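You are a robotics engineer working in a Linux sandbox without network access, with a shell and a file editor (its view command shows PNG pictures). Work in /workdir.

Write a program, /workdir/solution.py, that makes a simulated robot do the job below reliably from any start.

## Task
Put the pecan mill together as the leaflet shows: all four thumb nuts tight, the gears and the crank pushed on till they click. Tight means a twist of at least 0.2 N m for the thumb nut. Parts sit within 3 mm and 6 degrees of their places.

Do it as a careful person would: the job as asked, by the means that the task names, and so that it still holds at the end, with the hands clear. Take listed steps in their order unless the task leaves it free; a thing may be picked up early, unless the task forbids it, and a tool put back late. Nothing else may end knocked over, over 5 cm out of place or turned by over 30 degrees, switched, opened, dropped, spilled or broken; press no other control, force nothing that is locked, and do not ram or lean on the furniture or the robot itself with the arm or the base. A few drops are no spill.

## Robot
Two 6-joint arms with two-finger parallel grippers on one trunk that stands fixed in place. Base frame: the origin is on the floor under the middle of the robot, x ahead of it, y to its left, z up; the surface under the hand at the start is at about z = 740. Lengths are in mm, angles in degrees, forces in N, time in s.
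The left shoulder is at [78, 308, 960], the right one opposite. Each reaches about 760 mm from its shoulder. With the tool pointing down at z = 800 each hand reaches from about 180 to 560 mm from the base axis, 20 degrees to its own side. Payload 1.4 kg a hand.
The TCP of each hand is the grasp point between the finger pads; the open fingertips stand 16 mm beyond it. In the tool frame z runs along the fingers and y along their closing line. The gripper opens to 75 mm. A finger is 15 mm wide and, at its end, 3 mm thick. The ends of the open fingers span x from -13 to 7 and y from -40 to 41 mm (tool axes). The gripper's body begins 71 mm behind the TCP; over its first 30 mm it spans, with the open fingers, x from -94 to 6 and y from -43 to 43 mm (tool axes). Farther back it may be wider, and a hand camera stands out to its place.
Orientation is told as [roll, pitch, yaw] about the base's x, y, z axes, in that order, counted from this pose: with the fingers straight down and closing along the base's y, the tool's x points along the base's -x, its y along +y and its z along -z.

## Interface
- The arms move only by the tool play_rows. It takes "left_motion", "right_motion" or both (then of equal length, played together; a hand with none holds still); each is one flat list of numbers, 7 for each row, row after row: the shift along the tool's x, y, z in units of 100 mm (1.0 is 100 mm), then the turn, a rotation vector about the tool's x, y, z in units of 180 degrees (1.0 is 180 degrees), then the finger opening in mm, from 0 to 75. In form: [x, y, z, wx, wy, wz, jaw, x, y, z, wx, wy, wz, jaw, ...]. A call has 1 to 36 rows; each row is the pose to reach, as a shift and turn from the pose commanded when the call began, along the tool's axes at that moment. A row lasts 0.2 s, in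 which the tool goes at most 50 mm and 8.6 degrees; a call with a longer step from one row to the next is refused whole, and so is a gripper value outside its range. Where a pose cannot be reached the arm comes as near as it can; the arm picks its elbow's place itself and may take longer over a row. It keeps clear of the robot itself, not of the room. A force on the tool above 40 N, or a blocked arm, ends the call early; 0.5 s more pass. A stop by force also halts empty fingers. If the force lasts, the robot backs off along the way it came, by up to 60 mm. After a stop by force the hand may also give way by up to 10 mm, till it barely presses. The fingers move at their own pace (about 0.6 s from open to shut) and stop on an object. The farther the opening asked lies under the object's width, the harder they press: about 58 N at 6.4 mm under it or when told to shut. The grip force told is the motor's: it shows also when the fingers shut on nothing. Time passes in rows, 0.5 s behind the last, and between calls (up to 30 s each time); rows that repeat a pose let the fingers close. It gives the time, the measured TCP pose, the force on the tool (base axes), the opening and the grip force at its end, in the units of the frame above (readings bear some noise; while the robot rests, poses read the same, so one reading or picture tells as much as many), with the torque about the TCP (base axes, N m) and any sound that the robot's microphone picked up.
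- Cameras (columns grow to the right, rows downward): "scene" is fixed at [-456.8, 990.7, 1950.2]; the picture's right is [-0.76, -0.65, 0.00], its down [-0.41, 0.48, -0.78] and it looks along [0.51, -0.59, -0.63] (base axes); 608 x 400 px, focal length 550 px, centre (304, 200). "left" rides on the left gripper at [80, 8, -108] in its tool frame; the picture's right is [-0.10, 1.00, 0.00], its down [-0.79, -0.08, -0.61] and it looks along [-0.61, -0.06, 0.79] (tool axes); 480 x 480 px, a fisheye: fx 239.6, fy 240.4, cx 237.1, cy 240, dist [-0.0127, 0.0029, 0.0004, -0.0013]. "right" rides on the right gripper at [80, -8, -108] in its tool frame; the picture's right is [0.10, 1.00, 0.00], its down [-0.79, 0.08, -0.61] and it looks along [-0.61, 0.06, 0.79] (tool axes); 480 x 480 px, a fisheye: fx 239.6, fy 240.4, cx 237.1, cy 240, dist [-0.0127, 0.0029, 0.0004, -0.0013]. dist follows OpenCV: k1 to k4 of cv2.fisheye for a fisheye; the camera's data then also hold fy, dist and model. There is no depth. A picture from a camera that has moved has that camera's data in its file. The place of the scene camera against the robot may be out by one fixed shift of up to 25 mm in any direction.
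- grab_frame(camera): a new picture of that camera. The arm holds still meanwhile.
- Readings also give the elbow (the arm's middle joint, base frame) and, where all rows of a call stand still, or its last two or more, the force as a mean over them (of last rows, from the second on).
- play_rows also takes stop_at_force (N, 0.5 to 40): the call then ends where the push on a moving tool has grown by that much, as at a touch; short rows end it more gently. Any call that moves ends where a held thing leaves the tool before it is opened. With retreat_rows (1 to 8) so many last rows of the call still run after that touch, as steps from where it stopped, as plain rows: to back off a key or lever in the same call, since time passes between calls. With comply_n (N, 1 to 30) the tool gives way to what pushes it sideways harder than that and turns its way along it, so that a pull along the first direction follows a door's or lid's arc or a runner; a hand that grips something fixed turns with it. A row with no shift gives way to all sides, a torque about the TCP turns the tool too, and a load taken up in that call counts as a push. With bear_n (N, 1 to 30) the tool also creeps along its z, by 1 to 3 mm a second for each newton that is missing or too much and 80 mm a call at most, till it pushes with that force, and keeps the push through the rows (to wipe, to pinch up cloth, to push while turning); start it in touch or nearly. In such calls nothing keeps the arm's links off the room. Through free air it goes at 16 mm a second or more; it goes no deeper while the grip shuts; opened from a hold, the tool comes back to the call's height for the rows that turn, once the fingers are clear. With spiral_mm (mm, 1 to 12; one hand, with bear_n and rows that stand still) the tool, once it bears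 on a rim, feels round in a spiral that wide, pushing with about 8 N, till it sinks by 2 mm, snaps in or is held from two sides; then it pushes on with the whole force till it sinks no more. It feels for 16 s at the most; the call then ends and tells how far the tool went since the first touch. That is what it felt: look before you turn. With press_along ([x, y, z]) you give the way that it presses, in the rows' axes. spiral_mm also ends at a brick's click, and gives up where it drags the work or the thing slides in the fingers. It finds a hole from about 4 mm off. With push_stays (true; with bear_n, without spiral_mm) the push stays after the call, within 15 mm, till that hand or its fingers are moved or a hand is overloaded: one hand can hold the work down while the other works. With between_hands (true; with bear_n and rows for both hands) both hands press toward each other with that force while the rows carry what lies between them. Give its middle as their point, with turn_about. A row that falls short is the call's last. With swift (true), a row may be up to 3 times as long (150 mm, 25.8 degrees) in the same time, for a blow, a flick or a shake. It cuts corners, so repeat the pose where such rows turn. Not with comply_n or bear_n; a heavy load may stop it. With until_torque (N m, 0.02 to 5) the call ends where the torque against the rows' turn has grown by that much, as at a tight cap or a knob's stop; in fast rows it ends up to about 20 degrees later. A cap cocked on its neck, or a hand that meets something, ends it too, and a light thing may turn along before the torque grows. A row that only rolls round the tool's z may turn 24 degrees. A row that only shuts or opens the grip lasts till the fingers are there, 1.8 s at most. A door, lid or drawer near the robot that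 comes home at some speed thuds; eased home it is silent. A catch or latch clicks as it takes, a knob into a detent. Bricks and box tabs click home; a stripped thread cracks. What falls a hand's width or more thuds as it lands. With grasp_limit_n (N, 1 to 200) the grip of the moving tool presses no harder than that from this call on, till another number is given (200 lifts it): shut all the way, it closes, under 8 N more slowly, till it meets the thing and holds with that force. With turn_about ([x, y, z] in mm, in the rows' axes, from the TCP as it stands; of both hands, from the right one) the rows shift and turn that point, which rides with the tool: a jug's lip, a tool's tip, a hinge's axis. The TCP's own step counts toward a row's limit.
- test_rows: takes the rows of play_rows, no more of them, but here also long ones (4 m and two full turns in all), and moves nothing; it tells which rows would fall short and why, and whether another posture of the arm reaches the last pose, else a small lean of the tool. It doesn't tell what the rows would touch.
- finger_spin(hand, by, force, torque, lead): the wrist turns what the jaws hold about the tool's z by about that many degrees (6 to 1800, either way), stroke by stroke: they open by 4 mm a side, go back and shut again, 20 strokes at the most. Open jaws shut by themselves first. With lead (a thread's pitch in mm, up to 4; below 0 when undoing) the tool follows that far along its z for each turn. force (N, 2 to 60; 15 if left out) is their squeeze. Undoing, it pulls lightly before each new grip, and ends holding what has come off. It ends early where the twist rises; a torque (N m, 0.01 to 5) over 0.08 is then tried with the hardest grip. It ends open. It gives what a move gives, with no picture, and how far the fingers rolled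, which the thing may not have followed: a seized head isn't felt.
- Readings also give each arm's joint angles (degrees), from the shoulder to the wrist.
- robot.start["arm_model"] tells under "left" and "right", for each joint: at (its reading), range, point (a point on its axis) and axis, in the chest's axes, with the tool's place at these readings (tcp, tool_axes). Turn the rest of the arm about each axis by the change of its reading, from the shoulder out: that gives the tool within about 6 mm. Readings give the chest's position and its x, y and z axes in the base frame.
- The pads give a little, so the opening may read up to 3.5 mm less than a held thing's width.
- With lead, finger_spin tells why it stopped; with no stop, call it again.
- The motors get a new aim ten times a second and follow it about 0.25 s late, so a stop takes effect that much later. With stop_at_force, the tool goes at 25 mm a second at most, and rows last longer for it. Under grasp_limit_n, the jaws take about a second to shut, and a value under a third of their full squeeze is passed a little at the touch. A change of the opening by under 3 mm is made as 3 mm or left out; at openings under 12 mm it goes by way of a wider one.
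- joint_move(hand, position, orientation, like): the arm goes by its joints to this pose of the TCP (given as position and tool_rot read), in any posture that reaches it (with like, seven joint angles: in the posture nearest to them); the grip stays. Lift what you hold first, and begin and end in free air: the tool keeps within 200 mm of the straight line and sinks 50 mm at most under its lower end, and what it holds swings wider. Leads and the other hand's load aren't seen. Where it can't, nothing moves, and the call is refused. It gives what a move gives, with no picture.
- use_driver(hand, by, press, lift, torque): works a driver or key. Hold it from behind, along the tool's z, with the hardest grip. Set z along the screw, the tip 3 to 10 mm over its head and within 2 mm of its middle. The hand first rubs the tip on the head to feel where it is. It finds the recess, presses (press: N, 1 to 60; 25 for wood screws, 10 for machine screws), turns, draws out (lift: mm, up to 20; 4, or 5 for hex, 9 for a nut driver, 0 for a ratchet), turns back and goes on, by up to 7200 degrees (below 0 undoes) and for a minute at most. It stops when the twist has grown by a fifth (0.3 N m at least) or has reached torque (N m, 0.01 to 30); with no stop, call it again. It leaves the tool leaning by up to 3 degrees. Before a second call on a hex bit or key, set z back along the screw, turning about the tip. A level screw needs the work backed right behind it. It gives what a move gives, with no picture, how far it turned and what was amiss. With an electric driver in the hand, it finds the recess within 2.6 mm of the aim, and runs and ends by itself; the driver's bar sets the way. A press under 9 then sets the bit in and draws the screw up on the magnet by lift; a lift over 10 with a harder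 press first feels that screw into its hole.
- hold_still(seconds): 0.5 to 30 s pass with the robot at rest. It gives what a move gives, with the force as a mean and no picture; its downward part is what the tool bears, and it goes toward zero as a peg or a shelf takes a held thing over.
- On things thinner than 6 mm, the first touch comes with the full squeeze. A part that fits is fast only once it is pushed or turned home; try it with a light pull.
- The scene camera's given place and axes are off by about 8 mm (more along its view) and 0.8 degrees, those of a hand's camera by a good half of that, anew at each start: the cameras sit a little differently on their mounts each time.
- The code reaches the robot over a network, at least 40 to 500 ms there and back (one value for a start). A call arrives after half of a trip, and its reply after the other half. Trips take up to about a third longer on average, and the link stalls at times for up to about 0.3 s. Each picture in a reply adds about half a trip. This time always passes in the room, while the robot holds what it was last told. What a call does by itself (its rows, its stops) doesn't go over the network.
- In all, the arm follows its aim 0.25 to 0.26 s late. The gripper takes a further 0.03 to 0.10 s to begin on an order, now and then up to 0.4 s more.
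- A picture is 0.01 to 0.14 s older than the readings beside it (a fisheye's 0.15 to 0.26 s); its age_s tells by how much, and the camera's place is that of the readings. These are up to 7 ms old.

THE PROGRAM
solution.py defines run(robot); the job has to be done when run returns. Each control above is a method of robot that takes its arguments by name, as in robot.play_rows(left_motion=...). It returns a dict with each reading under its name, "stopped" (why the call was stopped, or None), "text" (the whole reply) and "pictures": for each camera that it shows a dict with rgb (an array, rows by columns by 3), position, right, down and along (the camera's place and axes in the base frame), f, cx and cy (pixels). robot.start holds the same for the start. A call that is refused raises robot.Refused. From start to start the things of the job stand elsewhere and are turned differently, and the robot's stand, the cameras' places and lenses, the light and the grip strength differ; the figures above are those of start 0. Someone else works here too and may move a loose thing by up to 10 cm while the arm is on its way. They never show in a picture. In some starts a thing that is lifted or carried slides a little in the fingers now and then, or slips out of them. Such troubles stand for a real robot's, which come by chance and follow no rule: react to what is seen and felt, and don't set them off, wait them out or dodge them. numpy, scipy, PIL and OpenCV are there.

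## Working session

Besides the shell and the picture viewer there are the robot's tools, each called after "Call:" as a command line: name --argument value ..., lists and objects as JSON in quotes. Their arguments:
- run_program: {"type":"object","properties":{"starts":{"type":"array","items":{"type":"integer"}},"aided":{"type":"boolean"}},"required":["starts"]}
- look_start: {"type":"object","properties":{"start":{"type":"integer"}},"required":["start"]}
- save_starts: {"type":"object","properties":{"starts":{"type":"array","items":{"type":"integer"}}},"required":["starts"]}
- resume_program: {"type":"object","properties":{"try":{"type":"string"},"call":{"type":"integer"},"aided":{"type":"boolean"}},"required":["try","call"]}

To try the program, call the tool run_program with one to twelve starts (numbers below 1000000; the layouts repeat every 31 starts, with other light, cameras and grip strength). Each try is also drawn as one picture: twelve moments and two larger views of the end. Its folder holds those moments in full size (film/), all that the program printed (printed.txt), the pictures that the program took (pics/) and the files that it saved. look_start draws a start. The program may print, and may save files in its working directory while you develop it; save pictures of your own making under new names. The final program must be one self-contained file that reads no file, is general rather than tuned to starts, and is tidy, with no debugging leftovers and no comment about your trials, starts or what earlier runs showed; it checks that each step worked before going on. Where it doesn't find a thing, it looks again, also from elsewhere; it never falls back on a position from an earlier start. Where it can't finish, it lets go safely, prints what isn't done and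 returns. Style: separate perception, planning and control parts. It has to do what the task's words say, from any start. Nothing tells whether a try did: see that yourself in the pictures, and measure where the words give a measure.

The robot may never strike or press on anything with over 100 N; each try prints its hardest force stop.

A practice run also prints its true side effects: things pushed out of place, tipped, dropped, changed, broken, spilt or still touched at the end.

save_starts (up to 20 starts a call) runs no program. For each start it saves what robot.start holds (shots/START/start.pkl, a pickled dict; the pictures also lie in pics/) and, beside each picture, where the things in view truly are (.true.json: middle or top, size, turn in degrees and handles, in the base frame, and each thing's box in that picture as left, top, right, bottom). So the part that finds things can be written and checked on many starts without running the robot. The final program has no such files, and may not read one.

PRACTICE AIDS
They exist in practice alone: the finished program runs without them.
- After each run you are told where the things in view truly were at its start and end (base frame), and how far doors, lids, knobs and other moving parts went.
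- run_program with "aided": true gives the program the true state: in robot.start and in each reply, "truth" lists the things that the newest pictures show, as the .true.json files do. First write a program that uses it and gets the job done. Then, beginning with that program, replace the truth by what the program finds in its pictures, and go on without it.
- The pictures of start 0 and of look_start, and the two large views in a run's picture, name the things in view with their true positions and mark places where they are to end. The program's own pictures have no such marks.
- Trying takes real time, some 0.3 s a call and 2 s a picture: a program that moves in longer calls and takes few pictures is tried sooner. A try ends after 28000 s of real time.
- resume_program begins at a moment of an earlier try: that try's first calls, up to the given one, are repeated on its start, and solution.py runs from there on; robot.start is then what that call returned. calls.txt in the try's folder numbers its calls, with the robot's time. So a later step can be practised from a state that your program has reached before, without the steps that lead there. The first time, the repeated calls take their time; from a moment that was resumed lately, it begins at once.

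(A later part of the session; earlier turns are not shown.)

```bash
cd /workdir; cat src/00_head.py src/10_geometry.py src/20_shapes.py src/25_parts.py
```

```text
"""Puts the pecan mill together as its leaflet shows."""

from collections import namedtuple
from functools import cached_property, lru_cache

import cv2
import numpy as np
from scipy.spatial import ConvexHull
from scipy.spatial.transform import Rotation
# ---------------------------------------------------------------- geometry

X, Y, Z = np.eye(3)


def unit(v):
    v = np.asarray(v, float)
    return v / (np.linalg.norm(v, axis=-1, keepdims=True) + 1e-12)


def turn(axis, degrees):
    """Rotation matrix about an axis."""
    return Rotation.from_rotvec(unit(axis) * np.radians(degrees)).as_matrix()


def pose(position=(0, 0, 0), rotation=None):
    t = np.eye(4)
    t[:3, 3] = position
    if rotation is not None:
        t[:3, :3] = rotation
    return t


def shift(x=0.0, y=0.0, z=0.0):
    return pose((x, y, z))


def spin(axis, degrees):
    return pose(rotation=turn(axis, degrees))


def inv(t):
    return np.linalg.inv(t)


def apply(t, points):
    return np.asarray(points, float) @ t[:3, :3].T + t[:3, 3]


def step_pose(step):
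    """Pose from six numbers: a shift in mm and a rotation vector in degrees."""
    return pose(step[:3], Rotation.from_rotvec(np.radians(step[3:])).as_matrix())


def pose_step(t):
    twisted = (t[..., [2, 0, 1], [1, 2, 0]] - t[..., [1, 2, 0], [2, 0, 1]]) / 2
    angle = np.arctan2(np.linalg.norm(twisted, axis=-1), (np.einsum("...ii", t) - 2) / 2)
    return np.concatenate([t[..., :3, 3], np.degrees(angle)[..., None] * unit(twisted + 1e-11)], axis=-1)


def gap(a, b):
    """Distance and angle between two poses."""
    step = pose_step(inv(a) @ b)
    return np.linalg.norm(step[..., :3], axis=-1), np.linalg.norm(step[..., 3:], axis=-1)


def blend(a, b, share):
    return a @ step_pose(pose_step(inv(a) @ b) * share)


def skew(v):
    return np.array([[0, -v[2], v[1]], [v[2], 0, -v[0]], [-v[1], v[0], 0]])


def adjoint(t):
    """Carries a small step from the axes of pose t into the axes that t is given in."""
    r = t[:3, :3]
    return np.block([[r, np.radians(1) * skew(t[:3, 3]) @ r], [np.zeros((3, 3)), r]])


def spread(*sigmas):
    return np.diag(np.square(np.array(sigmas, float)))


def flat_pose(x, y, yaw, z=0.0):
    return pose((x, y, z), turn(Z, yaw))


def yaw_of(t):
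    return np.degrees(np.arctan2(t[1, 0] - t[0, 1], t[0, 0] + t[1, 1]))


def heading(v):
    return np.degrees(np.arctan2(v[1], v[0]))


def wrap(degrees, period=360.0):
    return (degrees + period / 2) % period - period / 2
# ---------------------------------------------------------------- shapes

class Piece:
    """A convex solid (its face planes), with its sharp edges and its round limbs."""

    def __init__(self, corners=None, edges=(), limbs=()):
        self.corners = np.zeros((0, 3)) if corners is None else np.array(corners, float)
        self.edges = np.array(edges, float).reshape(-1, 2, 3)
        self.limbs = np.array(limbs, float).reshape(-1, 8)

    def planes(self):
        faces = ConvexHull(self.corners).equations
        return faces[np.unique(faces.round(4) + 0.0, axis=0, return_index=True)[1]]

    def moved(self, t):
        limbs = np.c_[apply(t, self.limbs[:, :3]), self.limbs[:, 3:6] @ t[:3, :3].T, self.limbs[:, 6:]]
        return Piece(apply(t, self.corners), apply(t, self.edges), limbs)


def loop(points):
    return list(zip(points, np.roll(points, -1, axis=0)))


def prism(foot, top):
    return Piece(list(foot) + list(top), loop(foot) + loop(top) + list(zip(foot, top)))


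def box(xs, ys, zs):
    plan = [(xs[0], ys[0]), (xs[1], ys[0]), (xs[1], ys[1]), (xs[0], ys[1])]
    return prism(*[[(x, y, z) for x, y in plan] for z in zs])


def circle(radius, z, count=24, centre=(0, 0), arc=(0, 360)):
    angles = np.radians(np.linspace(*arc, count + 1))
    return np.c_[centre[0] + radius * np.cos(angles), centre[1] + radius * np.sin(angles), np.full(count + 1, z)]


def line(points):
    """An edge that belongs to no solid of its own, such as the rim of a hole."""
    return Piece(edges=list(zip(points[:-1], points[1:])))


def barrel(radius, zs, centre=(0, 0), top_radius=None, rims=(True, True)):
    """A cylinder or a cone's stump along z."""
    radii = (radius, radius if top_radius is None else top_radius)
    count = int(np.clip(3 * max(radii), 12, 48))
    edges = [e for r, z, rim in zip(radii, zs, rims) if rim for e in line(circle(r, z, count, centre)).edges]
    rungs = max(1, round(abs(zs[1] - zs[0]) / 3))
    slope = (radii[1] - radii[0]) / (zs[1] - zs[0])
    limbs = [(*centre, zs[0] + (zs[1] - zs[0]) * s, 0, 0, 1, radii[0] + (radii[1] - radii[0]) * s, slope)
             for s in (np.arange(rungs) + 0.5) / rungs]
    return Piece(np.vstack([circle(r, z, 12, centre)[:-1] for r, z in zip(radii, zs)]), edges, limbs)


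class Shape:
    """A rigid thing made of pieces: it tells what it hides and where its edges run."""

    def __init__(self, pieces, pitch=3.0):
        self.pieces = pieces
        solids = [p.planes() for p in pieces if len(p.corners)]
        self.planes = np.vstack(solids)
        self.first = np.cumsum([0] + [len(s) for s in solids[:-1]])
        self.corners = np.vstack([p.corners for p in pieces])
        self.centre = (self.corners.min(0) + self.corners.max(0)) / 2
        self.radius = np.linalg.norm(self.corners - self.centre, axis=1).max()
        self.limbs = np.vstack([p.limbs for p in pieces])
        self.edges = np.vstack([p.edges for p in pieces])
        spans = self.edges[:, 1] - self.edges[:, 0]
        counts = np.maximum(1, np.round(np.linalg.norm(spans, axis=1) / pitch)).astype(int)
        index = np.repeat(np.arange(len(counts)), counts)
        share = (np.arange(len(index)) - (np.cumsum(counts) - counts)[index] + 0.5) / counts[index]
        points, tangents = self.edges[index, 0] + spans[index] * share[:, None], unit(spans[index])
        marks = np.concatenate([np.full(len(p.edges), not len(p.corners)) for p in pieces])[index]
        keep = marks | self._creased(points, tangents) if len(points) else marks
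        self.points, self.tangents, self.index, self.share = points[keep], tangents[keep], index[keep], share[keep]

    def _creased(self, points, tangents):
        """False where an edge is buried in another piece or lies flush with it."""
        u = unit(np.cross(tangents, (0.31, 0.57, 0.76)))
        v = np.cross(tangents, u)
        angles = np.linspace(0, 2 * np.pi, 24, endpoint=False)
        filled = np.mean([self.depth(points + 0.3 * (np.cos(a) * u + np.sin(a) * v)) < 1e-6 for a in angles], axis=0)
        return (abs(filled - 0.5) > 0.05) & (filled < 0.93)

    def depth(self, points):
        """About the distance of points from the shape; below zero inside."""
        heights = points @ self.planes[:, :3].T + self.planes[:, 3]
        return np.maximum.reduceat(heights, self.first, axis=1).min(axis=1)

    def hides(self, points, eye, margin=-0.15):
        """Which points lie behind the shape, grown by the margin, as seen from the eye."""
        there = points @ self.planes[:, :3].T + self.planes[:, 3] - margin
        here = self.planes[:, :3] @ eye + self.planes[:, 3] - margin
        rate = there - here
        cut = -here / np.where(abs(rate) < 1e-9, 1e-9, rate)
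        enter = np.maximum.reduceat(np.where(rate < 0, cut, 0.0), self.first, axis=1)
        leave = np.minimum.reduceat(np.where(rate >= 0, cut, 1.0), self.first, axis=1)
        return (np.maximum(enter, 0) < np.minimum(leave, 1)).any(axis=1)

    def outline(self, eye):
        """Points and tangents of all edges and limbs, for an eye given in the shape's axes."""
        centre, axis, radius, slope = np.split(self.limbs, [3, 6, 7], axis=1)
        along = np.sum((eye - centre) * axis, axis=1, keepdims=True)
        across = eye - centre - along * axis
        cosine = (radius + slope * along) / (np.linalg.norm(across, axis=1, keepdims=True) + 1e-9)
        seen = abs(cosine[:, 0]) < 0.95
        points, tangents = [self.points], [self.tangents]
        for side in (1, -1):
            out = cosine * unit(across) + side * np.sqrt(np.maximum(0, 1 - cosine ** 2)) * np.cross(axis, unit(across))
            points.append((centre + radius * out)[seen])
            tangents.append(unit(axis + slope * out)[seen])
        return np.vstack(points), np.vstack(tangents)
# ---------------------------------------------------------------- the kit and the hand
# The mill's axes: origin on the bench under the rollers' gap, x along the mill, -y to its front, z up.

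TABLE = 740.0
FLOOR, SILL, TOP, STUD_TOP = 5.5, 89.3, 149.4, 169.2
SLOT_Y, AXLE_X, AXLE_Z, PLATE = 44.0, 20.0, 114.2, 4.0
STUDS = [(x, y) for y in (44.0, -44.0) for x in (-74.0, 74.0)]
LEVEL = spin(X, 90)  # lays a z axis level, pointing to the front
SIGNS = (1, -1)


def frame_pieces():
    pieces = [box((-100, 100), (-76, 64), (2, FLOOR)), box((-40, 40), (-53, -35), (54.5, SILL)),
              box((-40, 40), (35, 53), (FLOOR, SILL))]
    for i in SIGNS:
        pieces.append(box((i * 44, i * 50), (-35, 35), (FLOOR, TOP)))
        for j in SIGNS:
            pieces += [box((i * 40, i * 88), (j * 35, j * 53), (FLOOR, TOP)),
                       box((i * 34.7, i * 40), (j * 49.5, j * 53), (SILL, TOP)),
                       box((i * 34.7, i * 40), (j * 35, j * 38.5), (SILL, TOP))]
    return pieces + [barrel(2.7, (TOP, STUD_TOP), stud) for stud in STUDS]


def bearing_pieces(height, notched_on_top):
    z, sense = (height, -1) if notched_on_top else (0, 1)
    pieces = [box((-39, 39), (-5, 5), (0, height))]
    arc = circle(5.6, 0, 6, arc=(0, 180 * sense))
    for i in SIGNS:
        for j in SIGNS:
            pieces += [line(np.c_[i * AXLE_X + arc[:, 0], np.full(len(arc), 5 * j), z + arc[:, 1]]),
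                       line([(i * AXLE_X + 5.6 * j, -5, z), (i * AXLE_X + 5.6 * j, 5, z)])]
    return pieces


def box_pieces():
    walls = [box((-35.5, 35.5), ys, (2, 42)) for ys in ((-41, -37.8), (54.8, 58))]
    walls += [box((i * 32.3, i * 35.5), (-37.8, 54.8), (2, 42)) for i in SIGNS]
    knob = [barrel(3.2, (41, 50), (0, 21)).moved(LEVEL), barrel(7.5, (50, 58.3), (0, 21)).moved(LEVEL)]
    return [box((-35.5, 35.5), (-41, 58), (0, 2))] + walls + knob


def roller_pieces(crank_end):
    steps = [(18, -32.4, 32.4), (4.8, -53, -32.4), (7.5, 32.4, 36), (4.8, 36, 55), (3.9, 55, 73)]
    steps += [(2.9, 73, 90)] if crank_end else []
    return [barrel(radius, (a, b)).moved(LEVEL) for radius, a, b in steps]


def sheet(xs, ys, zs):
    """A thin slab, of which only the upper edges show."""
    slab = box(xs, ys, zs)
    return Piece(slab.corners, slab.edges[4:8])


def hopper_pieces():
    def strip(half, z):
        return np.array([(-half, -half, z), (half, -half, z), (half - 3.2, 3.2 - half, z), (3.2 - half, 3.2 - half, z)])

    walls = [prism(strip(29, PLATE), strip(39.1, 59.5)).moved(spin(Z, 90 * k)) for k in range(4)]
    holes = [line(circle(3.6, PLATE, 12, stud)) for stud in STUDS] + [line(circle(19.7, PLATE))]
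    return [sheet((-88, 88), (-53, 53), (0, PLATE))] + walls + holes


def guard_pieces():
    bars = [sheet((-25, 25), (y - 2, y + 2), (0, 4)).moved(spin(Z, a)) for y in (-23, 0, 23) for a in (0, 90)]
    return [barrel(6.8, (27.5, 44.5)), barrel(2.9, (4, 27.5))] + bars


def lid_pieces():
    return [barrel(12, (25, 36)), barrel(6.4, (13, 25)), box((-41, 41), (-41, 41), (8.5, 13))]


def gear_pieces():
    return [barrel(18.5, (0, 9)), barrel(9.9, (9, 20)), line(circle(3.9, 20, 12)), line(circle(21, 9, 40))]


def nut_pieces():
    return [barrel(12.8, (5, 17)), line(circle(2.8, 17, 12))]


def crank_pieces():
    return [barrel(6.5, (4.5, 29), (0, -59), 10.2, (True, False)), barrel(10.2, (29, 46), (0, -59), 7.8, (False, True)),
            barrel(10.6, (0, 16)), box((-6.3, 6.3), (-64, 0), (0.5, 4.5))]


# A finger's sections, in tool axes: z, its sloping back's x, its straight front's x, its thickness.
FINGER = [(15.5, -6, 5, 2.6), (8, -12.5, 6.5, 2.8), (0, -19.3, 7, 3.9), (-10, -25.7, 7, 5.4), (-20, -32.1, 7, 8.6),
          (-30, -40.6, 7, 13), (-40, -49.3, 7, 17.2), (-50, -61.1, 7, 21.3), (-60, -80, 7, 23.7)]


@lru_cache(maxsize=64)
def hand_shape(jaw):
    """The fingers at an opening and the gripper's body, as the hand's own camera sees them."""
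    pieces = [Piece(box((-94, 7), (-50, 50), (-101, -62)).corners)]
    for side in SIGNS:
        rings = [np.array([(front, side * (jaw / 2 + relief), z), (front, side * (jaw / 2 + thick), z),
                           (back, side * (jaw / 2 + relief + 2), z), (back, side * (jaw / 2 + relief), z)])
                 for z, back, front, thick in FINGER for relief in [max(0, -20 - z) / 20]]
        pieces += [Piece(np.vstack(pair)) for pair in zip(rings, rings[1:])]
        pieces += [line([r[1] for r in rings[:-1]]), line([r[3] for r in rings[:-2]]), line(rings[0][:2])]
    return Shape(pieces, 1.5)


FRAME = Shape(frame_pieces(), 4.0)
```

```bash
cd /workdir; cat src/30_vision.py src/40_arms.py
```

```text
# ---------------------------------------------------------------- perception: pictures and edge fitting

def camera_pose(picture):
    axes = np.column_stack([picture[k] for k in ("right", "down", "along")])
    return pose(picture["position"], Rotation.from_matrix(axes).as_matrix())


def pixel_grid(columns, rows):
    return np.dstack(np.meshgrid(np.arange(columns), np.arange(rows)))


class View:
    """One picture of a hand's fisheye. Points are given in the camera's axes: right, down, along."""

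    def __init__(self, picture, arm, width):
        self.rgb = cv2.GaussianBlur(np.asarray(picture["rgb"], np.float32), (0, 0), 0.7)
        self.focal = np.array([picture["f"], picture["fy"]])
        self.centre = np.array([picture["cx"], picture["cy"]])
        self.dist = picture["dist"]
        self.size = np.array(self.rgb.shape[1::-1])
        self.arm, self.joints = arm, solve(arm.side, camera_pose(picture) @ inv(arm.told_mount))
        self.fingers = hand_shape(round(width))

    @property
    def camera(self):
        return self.arm.tool(self.joints) @ self.arm.mount

    @property
    def hand(self):
        """The hand as a screen: a shape, its place in the camera's axes, and a margin."""
        return self.fingers, inv(self.arm.mount), 1.5

    @cached_property
    def open_sight(self):
        """The pixels that lie within the lens's circle and are not taken by the hand."""
        mask = cv2.dilate(silhouette(self, *self.hand[:2]), np.ones((7, 7))) == 0
        pixels = pixel_grid(*self.size)
        rays = self.rays(pixels) @ self.arm.mount[:3, :3].T
        return mask & self.covers(pixels) & ((rays[..., 2] > 0.62) | (rays[..., 0] > -0.3))

    @cached_property
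    def contrast(self):
        """For eight directions, how surely each pixel lies on an edge across that direction."""
        level = 0.5 * np.linalg.norm(self.rgb, axis=2) + 40
        across, down = [cv2.Sobel(self.rgb, -1, *axis, scale=0.25) for axis in ((1, 0), (0, 1))]
        xx, xy, yy = [np.sum(a * b, axis=2) / level ** 2 for a, b in ((across, across), (across, down), (down, down))]
        along = [c * c * xx + 2 * c * s * xy + s * s * yy for c, s in circle(1, 0, 8, arc=(0, 180))[:-1, :2]]
        maps = np.sqrt(np.maximum(np.float32(along), 0))
        maps = np.clip((maps - np.roll(maps, 4, axis=0) - 0.02) / 0.15, 0, 1)
        return np.array([cv2.GaussianBlur(m, (0, 0), 1.0) for m in maps])

    def _stretch(self, angle):
        return np.polyval(list(self.dist[::-1]) + [1], angle * angle)

    def project(self, points):
        off = np.hypot(points[..., 0], points[..., 1]) + 1e-9
        angle = np.minimum(np.arctan2(off, points[..., 2]), 1.5)
        return self.centre + self.focal * points[..., :2] * (angle * self._stretch(angle) / off)[..., None]

    def rays(self, pixels):
        flat = (np.asarray(pixels, float) - self.centre) / self.focal
        off = np.linalg.norm(flat, axis=-1, keepdims=True) + 1e-9
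        angle = off
        for _ in range(4):
            angle = off / self._stretch(angle)
        return np.concatenate([flat / off * np.sin(angle), np.cos(angle)], axis=-1)

    def covers(self, pixels, border=4):
        inside = np.all((pixels > border) & (pixels < self.size - 1 - border), axis=-1)
        return inside & (np.linalg.norm((pixels - self.centre) / self.focal, axis=-1) < 1.05)

    def sample(self, pixels, image=None):
        pixels = np.asarray(pixels, np.float32)
        grid = pixels.reshape(pixels.shape[0], -1, 2)
        image = self.rgb if image is None else image
        values = cv2.remap(image, grid[..., 0], grid[..., 1], cv2.INTER_LINEAR, borderMode=cv2.BORDER_REPLICATE)
        return values.reshape(pixels.shape[:-1] + image.shape[2:])


def visible_edges(view, shape, place, screens=()):
    """The edge points of a shape at a place (camera axes) that neither it nor the screens hide."""
    eye = inv(place)[:3, 3]
    points, tangents = shape.outline(eye)
    keep = view.covers(view.project(apply(place, points)))
    keep &= abs(np.sum(unit(points - eye) * tangents, axis=1)) < 0.97
    keep[keep] = ~shape.hides(points[keep], eye)
    for screen, at, margin in screens:
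        there = inv(at)
        keep[keep] = ~screen.hides(apply(there @ place, points[keep]), there[:3, 3], margin)
    return points[keep], tangents[keep]


def edge_geometry(view, place, points, tangents):
    """Pixels of edge points, the edges' normals there, and how a step of the shape moves them along these."""
    seen = apply(place, points)
    pixels = view.project(seen)
    rates = np.stack([(view.project(seen + 0.01 * place[:3, k]) - pixels) / 0.01 for k in range(3)], axis=-1)
    along = unit(np.einsum("nij,nj->ni", rates, tangents))
    normals = np.c_[-along[:, 1], along[:, 0]]
    pull = np.einsum("ni,nij->nj", normals, rates)
    return pixels, normals, np.c_[pull, np.radians(1) * np.cross(points, pull)]


def edge_strength(view, pixels, normals, reach):
    """Colour contrast across each edge point at half-pixel offsets along its normal."""
    offsets = np.arange(-2 * reach - 2, 2 * reach + 3) / 2
    along = np.c_[normals[:, 1], -normals[:, 0]]
    lines = pixels[:, None] + normals[:, None] * offsets[None, :, None]
    colours = sum(view.sample(lines + k * along[:, None]) for k in (-1.5, 0, 1.5)) / 3
    change = np.linalg.norm(colours[:, 4:] - colours[:, :-4], axis=-1)
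    level = np.linalg.norm(colours.mean(axis=1), axis=-1, keepdims=True)
    return offsets[2:-2], change / (0.5 * level + 40)


def find_edges(view, pixels, normals, reach):
    """For each edge point the offsets of the three strongest picture edges near it, and their weights."""
    offsets, strength = edge_strength(view, pixels, normals, reach)
    before, middle, after = strength[:, :-2], strength[:, 1:-1], strength[:, 2:]
    peaks = np.where((middle > before) & (middle >= after), middle, 0.0)
    best = np.argsort(-peaks, axis=1)[:, :3]
    rows = np.arange(len(pixels))[:, None]
    fine = 0.25 * (before - after) / np.minimum(before - 2 * middle + after, -1e-6)
    weight = np.clip((peaks[rows, best] - 0.04) / 0.16, 0, None)
    return offsets[1:-1][best] + np.clip(fine[rows, best], -0.25, 0.25), np.minimum(weight, weight ** 0.3)


Fit = namedtuple("Fit", "place score count info")


def fit_shape(view, shape, guess, doubt, screens=(), reaches=(10, 6, 3, 2), start=None):
    """Moves a shape from a guessed place (camera axes; doubt: its covariance) onto the picture's edges."""
    place = guess if start is None else start
    prior = np.linalg.inv(doubt)
    for reach in reaches:
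        points, tangents = visible_edges(view, shape, place, screens)
        if len(points) < 8:
            return Fit(guess, 0.0, 0, np.zeros((6, 6)))
        pixels, normals, rates = edge_geometry(view, place, points, tangents)
        offsets, weights = find_edges(view, pixels, normals, reach)
        drift, step = pose_step(inv(guess) @ place), np.zeros(6)
        trust = min(1.0, 40 / len(points))
        for width in np.geomspace(0.6 * reach, max(0.5, 0.2 * reach), 6):
            misses = offsets - (rates @ step)[:, None]
            votes = weights * np.exp(-0.5 * (misses / width) ** 2)
            votes /= votes.sum(axis=1, keepdims=True) + 0.2
            scale = trust / (0.6 * width) ** 2
            info = scale * rates.T @ (rates * votes.sum(axis=1)[:, None])
            step += np.linalg.solve(info + prior, scale * rates.T @ (votes * misses).sum(axis=1) - prior @ (drift + step))
        place = place @ step_pose(step)
    misses = offsets - (rates @ step)[:, None]
    score = np.mean(np.max(np.minimum(weights, 1) * np.exp(-0.5 * (misses / 0.8) ** 2), axis=1))
    return Fit(place, score, len(points), info)


def silhouette(view, shape, place, scale=1.0, pieces=None):
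    """The part of the picture that a shape covers, as a mask that is scaled down."""
    mask = np.zeros(tuple(np.round(view.size[::-1] * scale).astype(int)), np.uint8)
    for piece in shape.pieces if pieces is None else pieces:
        if len(piece.corners):
            points = apply(place, np.vstack([piece.corners, piece.edges.mean(axis=1)]))
            if points[:, 2].min() > 5:
                pixels = (view.project(points) + 0.5) * scale - 0.5
                cv2.fillConvexPoly(mask, cv2.convexHull(np.round(8 * pixels).astype(np.int32)), 1, shift=3)
    return mask


def swing(view, place, shape, by):
    """The place that a shape has if the camera is turned till it shows so many pixels farther."""
    ray = unit(apply(place, shape.centre))
    aim = view.rays(view.project(ray) + by)
    return pose(rotation=Rotation.from_rotvec(np.cross(ray, aim)).as_matrix()) @ place


def slide_onto(view, shape, place, evidence, reach, scale=0.5):
    """Slides a shape across the picture to where it covers the most evidence (1 for it, -1 against it)."""
    mask = silhouette(view, shape, place, scale)
    x, y, w, h = cv2.boundingRect(mask)
    if not w:
        return place, 0.0
    pad = int(reach * scale)
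    small = np.pad(cv2.resize(evidence, mask.shape[::-1], interpolation=cv2.INTER_AREA), pad)
    sums = cv2.matchTemplate(small[y:y + h + 2 * pad, x:x + w + 2 * pad], np.float32(mask[y:y + h, x:x + w]), cv2.TM_CCORR)
    _, best, _, at = cv2.minMaxLoc(sums)
    return swing(view, place, shape, (np.array(at) - pad) / scale), best / scale ** 2


def likely_shifts(view, shape, place, screens, reach, count=3):
    """The places, slid across the picture by up to so many pixels, where a shape's edges meet the most contrast."""
    points, tangents = visible_edges(view, shape, place, screens)
    if len(points) < 8:
        return [place]
    every = len(points) // 150 + 1
    pixels, normals, _ = edge_geometry(view, place, points[::every], tangents[::every])
    maps = np.pad(view.contrast, ((0, 0), (reach, reach), (reach, reach)))
    turns = np.round(np.arctan2(normals[:, 1], normals[:, 0]) / np.pi * len(maps)).astype(int) % len(maps)
    span = 2 * reach + 1
    sums = sum(maps[k, y:y + span, x:x + span] for k, (x, y) in zip(turns, np.round(pixels).astype(int)))
    peaks = np.argwhere(sums >= cv2.dilate(sums, np.ones((5, 5))))
    return [swing(view, place, shape, peak[::-1] - reach) for peak in peaks[np.argsort(-sums[tuple(peaks.T)])[:count]]]
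# ---------------------------------------------------------------- the arms: kinematics and calibration

SIDES = {"left": 1, "right": -1}
LIMITS = np.array([[-148, 173], [-88, 118], [2, 175], [-88, 88], [2, 178], [-118, 118]], float)
UPPER_ARM, FOREARM, FOREARM_BEND, WRIST, TOOL_OUT, TOOL_ASIDE = 264.0, 252.24, np.radians(13.76), 74.0, 166.0, 44.0


def arm_base(side):
    return np.array([60.0, 300.0 * side, 960.0])


def chain(side, joints):
    """For joint angles: the places of shoulder, elbow, wrist bend and wrist centre, and the tool's pose."""
    swing_, shoulder, elbow, bend, wave, roll = np.moveaxis(np.radians(joints), -1, 0)[..., None]
    out = np.cos(swing_) * X - side * np.sin(swing_) * Y

    def lean(angle):
        return out * np.sin(angle) + Z * np.cos(angle)

    pitch = shoulder + elbow + bend
    links = np.cumsum([arm_base(side) + 20 * out, UPPER_ARM * lean(shoulder),
                       FOREARM * lean(shoulder + elbow - FOREARM_BEND), WRIST * lean(pitch)], axis=0)
    z = lean(pitch) * np.sin(wave) - side * np.cross(Z, out) * np.cos(wave)
    x = lean(pitch + np.pi / 2)
    x = x * np.cos(roll) - side * np.cross(z, x) * np.sin(roll)
    tool = np.zeros(x.shape[:-1] + (4, 4))
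    tool[..., :3, :] = np.stack([x, np.cross(z, x), z, links[3] + TOOL_OUT * z + TOOL_ASIDE * x], axis=-1)
    tool[..., 3, 3] = 1
    return np.moveaxis(links, 0, -2), tool


def solve(side, tool):
    """Joint angles for tool poses; not a number where the arm is too short."""
    x, z = tool[..., :3, 0], tool[..., :3, 2]
    wrist = tool[..., :3, 3] - TOOL_OUT * z - TOOL_ASIDE * x - arm_base(side)
    out = unit(wrist * (1, 1, 0))
    pitch = np.arctan2(np.sum(z * out, -1), z[..., 2]) % (2 * np.pi)
    wave = np.arccos(np.clip(-side * np.sum(z * np.cross(Z, out), -1), -1, 1))
    u, v = np.sum(wrist * out, -1) - 20 - WRIST * np.sin(pitch), wrist[..., 2] - WRIST * np.cos(pitch)
    cosine = (u * u + v * v - UPPER_ARM ** 2 - FOREARM ** 2) / (2 * UPPER_ARM * FOREARM)
    fold = np.arccos(np.where(abs(cosine) <= 1, cosine, np.nan))
    shoulder = np.arctan2(u, v) - np.arctan2(FOREARM * np.sin(fold), UPPER_ARM + FOREARM * np.cos(fold))
    elbow = fold + FOREARM_BEND
    x0 = out * np.cos(pitch)[..., None] - Z * np.sin(pitch)[..., None]
    roll = np.arctan2(np.sum(np.cross(x0, x) * z, -1), np.sum(x0 * x, -1))
    swing_ = np.arctan2(-side * out[..., 1], out[..., 0])
    return np.degrees(np.stack([swing_, shoulder, elbow, pitch - shoulder - elbow, wave, -side * roll], axis=-1))


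def leeway(joints):
    """Degrees left to the nearest joint limit or to the stretched elbow."""
    room = np.minimum(joints - LIMITS[:, 0], LIMITS[:, 1] - joints)
    room[..., 2] = np.minimum(room[..., 2], (joints[..., 2] - 18) / 2)
    return np.nan_to_num(room.min(axis=-1), nan=-99.0)


def jacobian(side, joints):
    """Shift (m) and turn (rad) of the tool, in base axes, for each radian of each joint."""
    tools = chain(side, joints + np.vstack([np.zeros(6), 0.01 * np.eye(6)]))[1]
    turns = Rotation.from_matrix(tools[1:, :3, :3] @ tools[0, :3, :3].T).as_rotvec()
    return np.c_[(tools[1:, :3, 3] - tools[0, :3, 3]) / 1000, turns].T / np.radians(0.01)


class Arm:
    """Where a hand truly is for given readings. Its errors: joint offsets, two sags and a step of the tool."""

    EXPECTED = np.r_[0, -0.3, -1.6, 0, 0, 0, 0.25, 1.4, np.zeros(6)]
    DOUBT = np.r_[1.5, 1.5, 1.5, 2.5, 2.5, 2.5, 0.15, 0.5, 1.0, 0.7, 1.0, 0.2, 0.2, 0.3]

    def __init__(self, side, mount):
        self.side, self.errors = side, self.EXPECTED.copy()
        self.told_mount = self.mount = mount

    @staticmethod
    def _offsets(joints, errors):
        angles = np.radians(np.cumsum(joints[..., 1:4], axis=-1))
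        fore = np.sin(angles[..., 1] - FOREARM_BEND) + 0.5 * np.sin(angles[..., 2]) * np.sin(np.radians(joints[..., 4]))
        offsets = np.zeros(joints.shape) + errors[:6]
        offsets[..., 1] += errors[6] * (1.5 * np.sin(angles[..., 0]) + fore)
        offsets[..., 2] += errors[7] * fore
        return offsets

    def tool(self, joints, errors=None):
        errors = self.errors if errors is None else errors
        return chain(self.side, joints + self._offsets(joints, errors))[1] @ step_pose(errors[8:])

    def joints(self, tool):
        true = solve(self.side, tool @ inv(step_pose(self.errors[8:])))
        return true - self._offsets(true - self._offsets(true, self.errors), self.errors)


def camera_doubt(place, millimetres, degrees):
    """The doubt about a thing's place, in its own axes, that comes from a doubt about the camera's."""
    carry = adjoint(inv(place))
    return carry @ spread(*[millimetres] * 3, *[degrees] * 3) @ carry.T


class Landmark:
    """A thing at rest on the bench. Sightings may still shift it and turn it about the upright."""

    def __init__(self, place, millimetres=20.0, degrees=10.0):
        self.first, self.step = place, np.zeros(3)
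        self.doubt = np.array([millimetres, millimetres, degrees])

    def moved(self, step):
        return pose(self.first[:3, 3] + (*step[:2], 0), turn(Z, step[2]) @ self.first[:3, :3])

    @property
    def place(self):
        return self.moved(self.step)


Sighting = namedtuple("Sighting", "arm joints landmark place weight")


class Calibration:
    """Fits both arms' errors and the landmarks' places to all sightings so far."""

    def __init__(self, arms):
        self.arms, self.sightings = list(arms), []
        self.doubts = {arm: spread(*Arm.DOUBT) for arm in arms}

    def add(self, view, landmark, fit):
        ray = apply(inv(fit.place), np.zeros(3))
        noise = inv(fit.info + 1e-4 * np.eye(6)) + camera_doubt(fit.place, 0.7, 0.2)
        noise[:3, :3] += np.outer(ray, ray) * 0.012 ** 2
        self.sightings.append(Sighting(view.arm, view.joints, landmark, fit.place, inv(noise)))

    def forget(self, landmark):
        self.sightings = [s for s in self.sightings if s.landmark is not landmark]

    @staticmethod
    def _cameras(arm, joints):
        """A camera's poses for the arm's errors as they are, and with each of them a little greater."""
        trials = arm.errors + 0.01 * np.eye(len(arm.errors) + 1)[:, 1:]
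        return np.array([arm.tool(joints, errors) for errors in trials]) @ arm.mount

    def solve(self, rounds=2):
        marks = list(dict.fromkeys(s.landmark for s in self.sightings))
        size = len(Arm.DOUBT)
        firm = np.concatenate([Arm.DOUBT] * 2 + [mark.doubt for mark in marks]) ** -2.0
        for _ in range(rounds):
            drift = np.concatenate([arm.errors - Arm.EXPECTED for arm in self.arms] + [mark.step for mark in marks])
            normal, pull = np.diag(firm), -firm * drift
            places = np.array([[mark.moved(mark.step + d) for d in 0.01 * np.eye(4)[:, 1:]] for mark in marks])
            for k, arm in enumerate(self.arms):
                seen = [s for s in self.sightings if s.arm is arm]
                if not seen:
                    continue
                which = np.array([marks.index(s.landmark) for s in seen])
                cameras = self._cameras(arm, np.array([s.joints for s in seen])) @ np.array([s.place for s in seen])
                there = inv(places[which]).swapaxes(0, 1)
                misses = pose_step(np.concatenate([there[0] @ cameras, there[1:] @ cameras[0]]))
                rates = ((misses[0] - misses[1:]) / 0.01).swapaxes(0, 1)
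                for s, index, miss, rate in zip(seen, which, misses[0], rates):
                    columns = np.r_[k * size:(k + 1) * size, 2 * size + 3 * index + np.arange(3)]
                    weighed = rate @ s.weight / (1 + miss @ s.weight @ miss / 10)
                    normal[np.ix_(columns, columns)] += weighed @ rate.T
                    pull[columns] += weighed @ miss
            doubt = inv(normal)
            step = doubt @ pull
            for k, arm in enumerate(self.arms):
                own = slice(k * size, (k + 1) * size)
                arm.errors, self.doubts[arm] = arm.errors + step[own], doubt[own, own]
            for mark, change in zip(marks, step[2 * size:].reshape(-1, 3)):
                mark.step = mark.step + change

    def doubt(self, view, place):
        """The doubt, in its own axes, about where a thing at a known place shows in a picture."""
        seen = inv(self._cameras(view.arm, view.joints)) @ place
        rates = pose_step(inv(seen[0]) @ seen[1:]) / 0.01
        return rates.T @ self.doubts[view.arm] @ rates + camera_doubt(seen[0], 0.8, 0.3)
```

```bash
cd /workdir; cat src/45_kit.py src/50_planning.py src/60_control.py
```

```text
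# ---------------------------------------------------------------- planning: how parts are held and where they go

Grip = namedtuple("Grip", "tool width cost")
SPINS = np.array([spin(Z, a) for a in range(0, 360, 15)])
FINGER_PADS = ((-3, 0, 0), (-1, 0, 8))


def pinches(spot, closing, width, pads=FINGER_PADS, cost=0.0, either_way=True):
    """Grips with the pads on a spot of a part, closing along an axis, the fingers coming from all round it."""
    y = unit(closing)
    x = unit(np.cross(y, Z if abs(y[2]) < 0.9 else X))
    base = pose(spot, np.c_[x, y, np.cross(x, y)])
    return [Grip(base @ spin(Z, flip) @ spin(Y, angle) @ shift(*np.negative(pad)), width, cost + pad[2] / 16)
            for flip in ((0, 180) if either_way else (0,)) for angle in range(0, 360, 10) for pad in pads]


class Kind:
    """A kind of part: its shape, the turns that leave it alike, and the grips that it allows."""

    def __init__(self, name, pieces, turns, grips, pitch=2.0):
        self.name, self.shape, self.turns = name, Shape(pieces, pitch), np.array(turns)
        skin = Shape(pieces, 7.0).outline(1e4 * unit((1, 2, 3)))[0]
        self.balls = np.c_[skin, np.full(len(skin), 1.5)]
        self.grips = [g for g in grips if self.shape.depth(apply(g.tool, hand_balls(g.width + 6)[:, :3]))
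                      .__sub__(hand_balls(g.width + 6)[:, 3]).min() > 0.3]


@lru_cache(maxsize=None)
def hand_balls(jaw):
    """Balls (x, y, z, radius; tool axes) that fill the fingers, the gripper's body and its camera."""
    balls = []
    sections = np.array(FINGER[::-1])
    for z in (14, 11, 7, 3, -1, -5, -10, -15, -21, -28, -36, -46, -58):
        back, front, thick = [np.interp(z, sections[:, 0], sections[:, k]) for k in (1, 2, 3)]
        for x in np.linspace(back + thick / 2, front - thick / 2, 5):
            balls += [(x, side * (jaw + thick) / 2, z, thick / 2) for side in SIGNS]
    balls += [(x, y, -82, 13) for x in (-82, -56, -30, -5) for y in (-32, -11, 11, 32)]
    balls += [(-44, 0, z, 33) for z in (-110, -135, -166)] + [(x, 0, -110, 8) for x in (5, 20, 35, 50, 65)]
    return np.array(balls + [(80, y, -108, 19) for y in (-8, 8)])


def bearing_kind(name, height, notched_on_top):
    grips = [g for x, cost in ((0, 0), (-8, 0.3), (8, 0.3), (-28, 2), (28, 2))
             for g in pinches((x, 0, height - 7), Y, 10, ((-3, 0, 7), (-3, 0, 0)), cost, either_way=False)]
    return Kind(name, bearing_pieces(height, notched_on_top), SPINS[::12], grips)


def roller_kind(name, crank_end):
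    ends = [Grip(pose((dx, 0, 24), np.diag([-1, 1, -1])) @ spin(Z, flip), 65, 0) for flip in (0, 180) for dx in (-3, 0, 3)]
    grips = ends + pinches((0, -64, 0), X, 8, cost=2, either_way=False) + pinches((0, 0, 0), X, 36, cost=1, either_way=False)
    return Kind(name, roller_pieces(crank_end), [spin(Y, a) for a in range(0, 360, 5)], grips)


def hopper_grips():
    wall = pinches((0, -35.5, 48), (0, 0.984, 0.179), 3.2, ((-3, 0, 2),))
    return wall + [g._replace(tool=spin(Z, 90) @ g.tool) for g in wall]


BOX = Kind("catch box", box_pieces(), SPINS[:1], pinches((0, -54, 21), X, 15)
           + [g for i in SIGNS for g in pinches((i * 33.9, -26, 32), X, 3.2, ((-3, 0, 3),), 1)], 3.0)
WHITE, BLUE = bearing_kind("white bearing", 25, True), bearing_kind("blue bearing", 34.5, False)
BLACK_ROLLER, SILVER_ROLLER = roller_kind("black roller", False), roller_kind("silver roller", True)
HOPPER = Kind("hopper", hopper_pieces(), SPINS[::12], hopper_grips(), 3.0)
NUT = Kind("thumb nut", nut_pieces(), SPINS, pinches((0, 0, 11), Y, 26, ((0, 0, 7), (0, 0, 10)), either_way=False))
BLACK_GEAR, BRASS_GEAR = [Kind(name, gear_pieces(), SPINS, pinches((0, 0, 16), Y, 20, ((-1, 0, 9), (0, 0, 11)), either_way=False))
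                          for name in ("black gear", "brass gear")]
CRANK = Kind("crank", crank_pieces(), SPINS[:1], pinches((0, -59, 32), Y, 20, ((-3, 0, 6), (-3, 0, 9))))
GUARD = Kind("finger guard", guard_pieces(), SPINS[::6],
             [g for a in (0, 30, 60) for g in pinches((0, 0, 37), turn(Z, a) @ Y, 13.6, either_way=False)])
LID = Kind("hopper lid", lid_pieces(), SPINS[::6],
           [g for a in (0, 30, 60) for g in pinches((0, 0, 31), turn(Z, a) @ Y, 24, either_way=False)])

# A seat: the part's kind, its place in the mill's axes, and the way that it comes from, up to where it is free.
Seat = namedtuple("Seat", "kind place lead")
BOX_SEAT = Seat(BOX, shift(0, -23, FLOOR), -95 * Y)
WHITE_SEATS = [Seat(WHITE, shift(0, y, SILL), 68 * Z) for y in (SLOT_Y, -SLOT_Y)]
ROLLER_SEATS = [Seat(BLACK_ROLLER, shift(-AXLE_X, 0, AXLE_Z), 45 * Z), Seat(SILVER_ROLLER, shift(AXLE_X, 0, AXLE_Z), 45 * Z)]
BLUE_SEATS = [Seat(BLUE, shift(0, y, AXLE_Z), 43 * Z) for y in (SLOT_Y, -SLOT_Y)]
HOPPER_SEAT = Seat(HOPPER, shift(z=TOP), 28 * Z)
NUT_SEATS = [Seat(NUT, shift(x, y, TOP + PLATE), 24 * Z) for x, y in STUDS]
GEAR_SEATS = [Seat(BLACK_GEAR, shift(-AXLE_X, -55, AXLE_Z) @ LEVEL, -26 * Y),
              Seat(BRASS_GEAR, shift(AXLE_X, -55, AXLE_Z) @ LEVEL, -43 * Y)]
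CRANK_SEAT = Seat(CRANK, shift(AXLE_X, -75, AXLE_Z) @ LEVEL, -24 * Y)
GUARD_SEAT = Seat(GUARD, shift(z=TOP + PLATE), 65 * Z)
LID_SEAT = Seat(LID, shift(z=TOP + 51), 20 * Z)
# ---------------------------------------------------------------- planning: clearances, grips and routes

ROBOT = Shape([Piece(box((-90, 155), (-440, 440), (825, 895)).corners), Piece(box((-75, 5), (-40, 40), (890, 1700)).corners)])


def carried(poses, balls):
    """The balls at each of the poses."""
    centres = balls[:, :3] @ poses[..., :3, :3].swapaxes(-1, -2) + poses[..., None, :3, 3]
    return np.concatenate([centres, np.broadcast_to(balls[:, 3:], centres.shape[:-1] + (1,))], axis=-1)


def arm_balls(side, joints):
    """Balls along the forearm and the wrist."""
    shares = np.array([[0, 1, 0, 0], [0, 0.75, 0.25, 0], [0, 0.5, 0.5, 0], [0, 0.25, 0.75, 0], [0, 0, 1, 0], [0, 0, 0.5, 0.5]])
    centres = shares @ chain(side, joints)[0]
    return np.concatenate([centres, np.full(centres.shape[:-1] + (1,), 48.0)], axis=-1)


def clearance(balls, obstacles, enough=30.0, floor=TABLE):
    """For each set of balls its least distance from the bench top and the obstacles (shapes with their places)."""
    least = np.minimum(enough, (balls[..., 2] - balls[..., 3]).min(axis=-1) - floor)
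    for shape, place in obstacles:
        local = apply(inv(place), balls[..., :3])
        outside = np.maximum(shape.corners.min(0) - local, local - shape.corners.max(0)).max(axis=-1)
        near = (outside - balls[..., 3] < least[:, None]) & (least[:, None] > -3)
        if near.any():
            room = np.full(near.shape, enough)
            room[near] = shape.depth(local[near]) - balls[..., 3][near]
            least = np.minimum(least, room.min(axis=-1))
    return least


def strain(arm, ways, jaw, obstacles, least=1.0):
    """How awkward each way (a row of tool poses) is for an arm: infinite where it cannot be gone."""
    joints = arm.joints(ways)
    room = leeway(joints).min(axis=-1) - np.where(np.ptp(joints, axis=-2).max(axis=-1) > 70, 99, 0)
    free = np.where(room > 2, 30.0, -99.0)
    for k in range(ways.shape[1]):
        left = np.flatnonzero(free > least)
        balls = np.concatenate([carried(ways[left, k], hand_balls(jaw)), arm_balls(arm.side, joints[left, k])], axis=1)
        free[left] = np.minimum(free[left], clearance(balls, obstacles))
    return np.where(free > least, 8 / np.maximum(room, 1) + 4 / np.maximum(free - least + 1.5, 1), np.inf)


def shifted(tools, steps):
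    """Each tool pose moved by each of the steps (base axes)."""
    return np.array([shift(*step) for step in steps]) @ tools[:, None]


def backed(tools, distances):
    """Each tool pose drawn back along its fingers by each of the distances."""
    return tools[:, None] @ np.array([shift(z=-d) for d in distances])


def route(arm, start, goal, balls, obstacles):
    """Joint waypoints from start to goal that keep a hand's balls clear, or None."""
    def room(joints):
        tools = arm.tool(joints)
        return clearance(np.concatenate([carried(tools, balls), arm_balls(arm.side, joints)], axis=1), obstacles)

    def passable(way, wanted):
        steps = np.vstack([np.linspace(a, b, int(abs(b - a).max() / 2) + 2) for a, b in zip(way, way[1:])])
        needs = np.min([end + 1.5 * abs(steps - joints).max(axis=1) - 2 for end, joints in zip(ends, (start, goal))], axis=0)
        return np.all(room(steps) >= np.minimum(needs, wanted))

    ends = room(np.array([start, goal]))
    lift = np.array([0, -1.0, 0, 0, 0, 0])
    ways = [[start, start + a * lift, goal + b * lift, goal] for a in (0, 8, 18, 32) for b in (0, 8, 18, 32)]
    chance = np.random.default_rng(0)
    for _ in range(120):
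        detours = [end + 15 * lift + chance.normal(0, 14, 6) for end in (start, goal)]
        ways.append([start, *np.clip(detours, LIMITS[:, 0] + 3, LIMITS[:, 1] - 3), goal])
    ways = [way for way in ways if min(leeway(way[1]), leeway(way[2])) >= min(2, leeway(start), leeway(goal))]
    ways.sort(key=lambda way: np.linalg.norm(np.diff(way, axis=0), axis=1).sum())
    for wanted in (25, 12):
        for way in ways:
            if passable(way, wanted):
                return [b for a, b in zip(way, way[1:]) if abs(b - a).max() > 0] or [goal]
    return None


SURVEY = np.array([[-28, 11, 99, 71, 90, -28], [-21, 40, 57, 71, 89, 59], [14, 38, 60, 67, 91, -76],
                   [42, 32, 68, 68, 91, -28], [26, 39, 58, 68, 89, 66], [21, 7, 103, 70, 90, 21]], float)
PARK = np.array([-45, 0, 105, 70, 90, -15], float)
OVERHEAD = 955.0


def lookouts(arm, target, distances, lowest=OVERHEAD):
    """Joint positions at which a hand's camera sees a spot clear of the fingers."""
    sight = np.array([-0.31, 0, 0.95])
    tools = np.array([pose(target, turn(Z, yaw) @ turn(Y, 180 + pitch) @ turn(X, roll)) @ shift(*-far * sight - arm.mount[:3, 3])
                      for yaw in range(0, 360, 20) for pitch in (-50, -35, -20, -5, 10) for roll in (-30, -15, 0, 15, 30)
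                      for far in distances])
    joints = arm.joints(tools)
    balls = np.concatenate([carried(tools, hand_balls(75)), arm_balls(arm.side, joints)], axis=1)
    return joints[(leeway(joints) > 6) & ((balls[..., 2] - balls[..., 3]).min(axis=1) > lowest - 18)]


def spread_out(choices, taken, count):
    """So many of the choices, each as unlike the taken ones as can be."""
    taken = list(taken)
    for _ in range(count if len(choices) else 0):
        taken.append(choices[np.linalg.norm(choices[:, None] - np.array(taken), axis=2).min(axis=1).argmax()])
        yield taken[-1]
# ---------------------------------------------------------------- control

STIFFNESS = np.array([80.0, 80.0, 80.0, 10.0, 10.0, 10.0])  # N m a radian
FRICTION = np.array([0.22, 0.7, 0.42, 0.45, 0.45, 0.45])  # degrees by which each joint trails its aim
OPEN = 75.0


class Hand:
    """One arm's link to the robot. Poses are true ones; `aim` is what the soft joints were last told."""

    def __init__(self, robot, name):
        self.robot, self.name, self.arm = robot, name, Arm(SIDES[name])
        self.side, self.reply, self.jaw = self.arm.side, robot.start, OPEN
        self.aim, self.goal, self.load, self.trim = self.joints, self.joints, np.zeros(4), np.zeros(6)
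        self.told_mount = inv(self.read_pose) @ View(robot.start["pictures"][name]).told
        self.arm.mount = self.told_mount

    def read(self, what):
        return np.array(self.reply[f"{self.name}_{what}"], float)

    @property
    def read_pose(self):
        rotation = Rotation.from_euler("xyz", self.read("tool_rot"), degrees=True).as_matrix()
        return pose(self.read("position"), rotation * (-1, 1, -1))

    @property
    def joints(self):
        told = np.delete(self.read("joint angles"), 2)
        return told + np.clip(np.nan_to_num(solve(self.side, self.read_pose) - told), -0.05, 0.05)

    @property
    def tool(self):
        return self.arm.tool(self.joints)

    @property
    def width(self):
        return float(self.read("grip_width"))

    def rows(self, aims, jaws):
        here = inv(chain(self.side, self.aim)[1])
        steps = [pose_step(here @ tool) for tool in chain(self.side, np.array(aims))[1]]
        return np.c_[np.array(steps) / (100, 100, 100, 180, 180, 180), jaws].ravel().tolist()

    def fine_steps(self, aims, last, millimetres=48.0, degrees=8.4):
        """For each aim the steps through joint space, each short enough for a row, that lead to it."""
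        steps = []
        for aim in aims:
            for count in range(1, 200):
                way = last + np.linspace(0, 1, count + 1)[:, None] * (aim - last)
                tools = chain(self.side, way)[1]
                far, wide = np.max([gap(a, b) for a, b in zip(tools, tools[1:])], axis=0)
                if far < millimetres and wide < degrees:
                    break
            steps.append(way[1:])
            last = aim
        return steps

    def play(self, aims, jaw=None, **options):
        """Runs through joint aims, with one opening for all or for each; False if the robot stopped on the way."""
        steps = self.fine_steps(np.clip(aims, LIMITS[:, 0], LIMITS[:, 1]), self.aim)
        jaws = np.broadcast_to(np.clip(self.jaw if jaw is None else jaw, 0, OPEN), len(steps))
        aims, jaws = np.vstack(steps), np.repeat(jaws, [len(s) for s in steps])
        for k in range(0, len(aims), 36):
            rows = slice(k, k + 36)
            self.reply = self.robot.play_rows(**{f"{self.name}_motion": self.rows(aims[rows], jaws[rows])}, **options)
            self.aim, self.jaw = aims[rows][-1], float(jaws[rows][-1])
            if self.reply["stopped"] or "out of reach" in self.reply["text"]:
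                self.aim = self.goal = self.joints
                return False
        return True

    def follow(self, way, force=(0, 0, 0), twist=0.0, jaw=None, **options):
        """Runs through joint positions, aiming beyond each by the joints' friction, the load and a force to push with."""
        aims, at, lead = [], self.joints, np.zeros(6)
        for joints in way:
            moving = abs(joints - at) > 0.08
            at, lead = np.where(moving, joints, at), np.where(moving, np.sign(joints - at) * FRICTION, lead)
            rates = jacobian(self.side, joints)
            lever = (chain(self.side, joints)[1][:3, :3] @ self.load[:3]) / 1000
            wrench = np.r_[force + self.load[3] * Z, np.cross(lever, self.load[3] * Z)]
            aims.append(joints + lead + self.trim + np.degrees(rates.T @ wrench / STIFFNESS))
        self.goal = np.array(way[-1])
        return self.play(aims, jaw, **options)

    def travel(self, waypoints, jaw=None):
        """Goes through joint waypoints, slowing down at the end."""
        self.trim = np.zeros(6)
        way = list(np.vstack(self.fine_steps(waypoints, self.goal, 35, 6.5)))
        before = way[-2] if len(way) > 1 else self.goal
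        return self.follow(way[:-1] + [before + (way[-1] - before) * s for s in (0.55, 0.8, 0.93, 1.0)], jaw=jaw)

    def glide(self, *tools, pace=4.0, **options):
        """Moves the tool straight through poses, so many mm a row."""
        way = []
        for start, end in zip([self.arm.tool(self.goal), *tools], tools):
            far, wide = gap(start, end)
            way += [blend(start, end, s) for s in np.linspace(0, 1, int(max(far, 2 * wide) / pace) + 2)[1:]]
        return self.follow(self.arm.joints(np.array(way + way[-1:])), **options)

    def arrive(self, tool, way_in, within=0.8):
        """Comes to a pose along a short way, again and again, trimming the aim by what it misses."""
        across = np.eye(3) - 0.75 * np.outer(unit(way_in), unit(way_in))
        for _ in range(4):
            self.glide(shift(*-way_in) @ tool, tool, pace=3)
            miss = np.linalg.norm(across @ (self.tool - tool)[:3, 3])
            if miss < within:
                break
            self.trim = self.trim + 0.8 * np.clip(self.goal - self.joints, -1.5, 1.5)
        return miss

    def grip(self, jaw, **options):
        return self.play([self.aim] * 2, jaw, **options)

    def look(self):
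        view = View(self.robot.grab_frame(camera=self.name)["pictures"][self.name])
        view.joints = solve(self.side, view.told @ inv(self.told_mount))
        view.hand = (hand_shape(round(self.width)), inv(self.arm.mount), 1.5)
        return view
```

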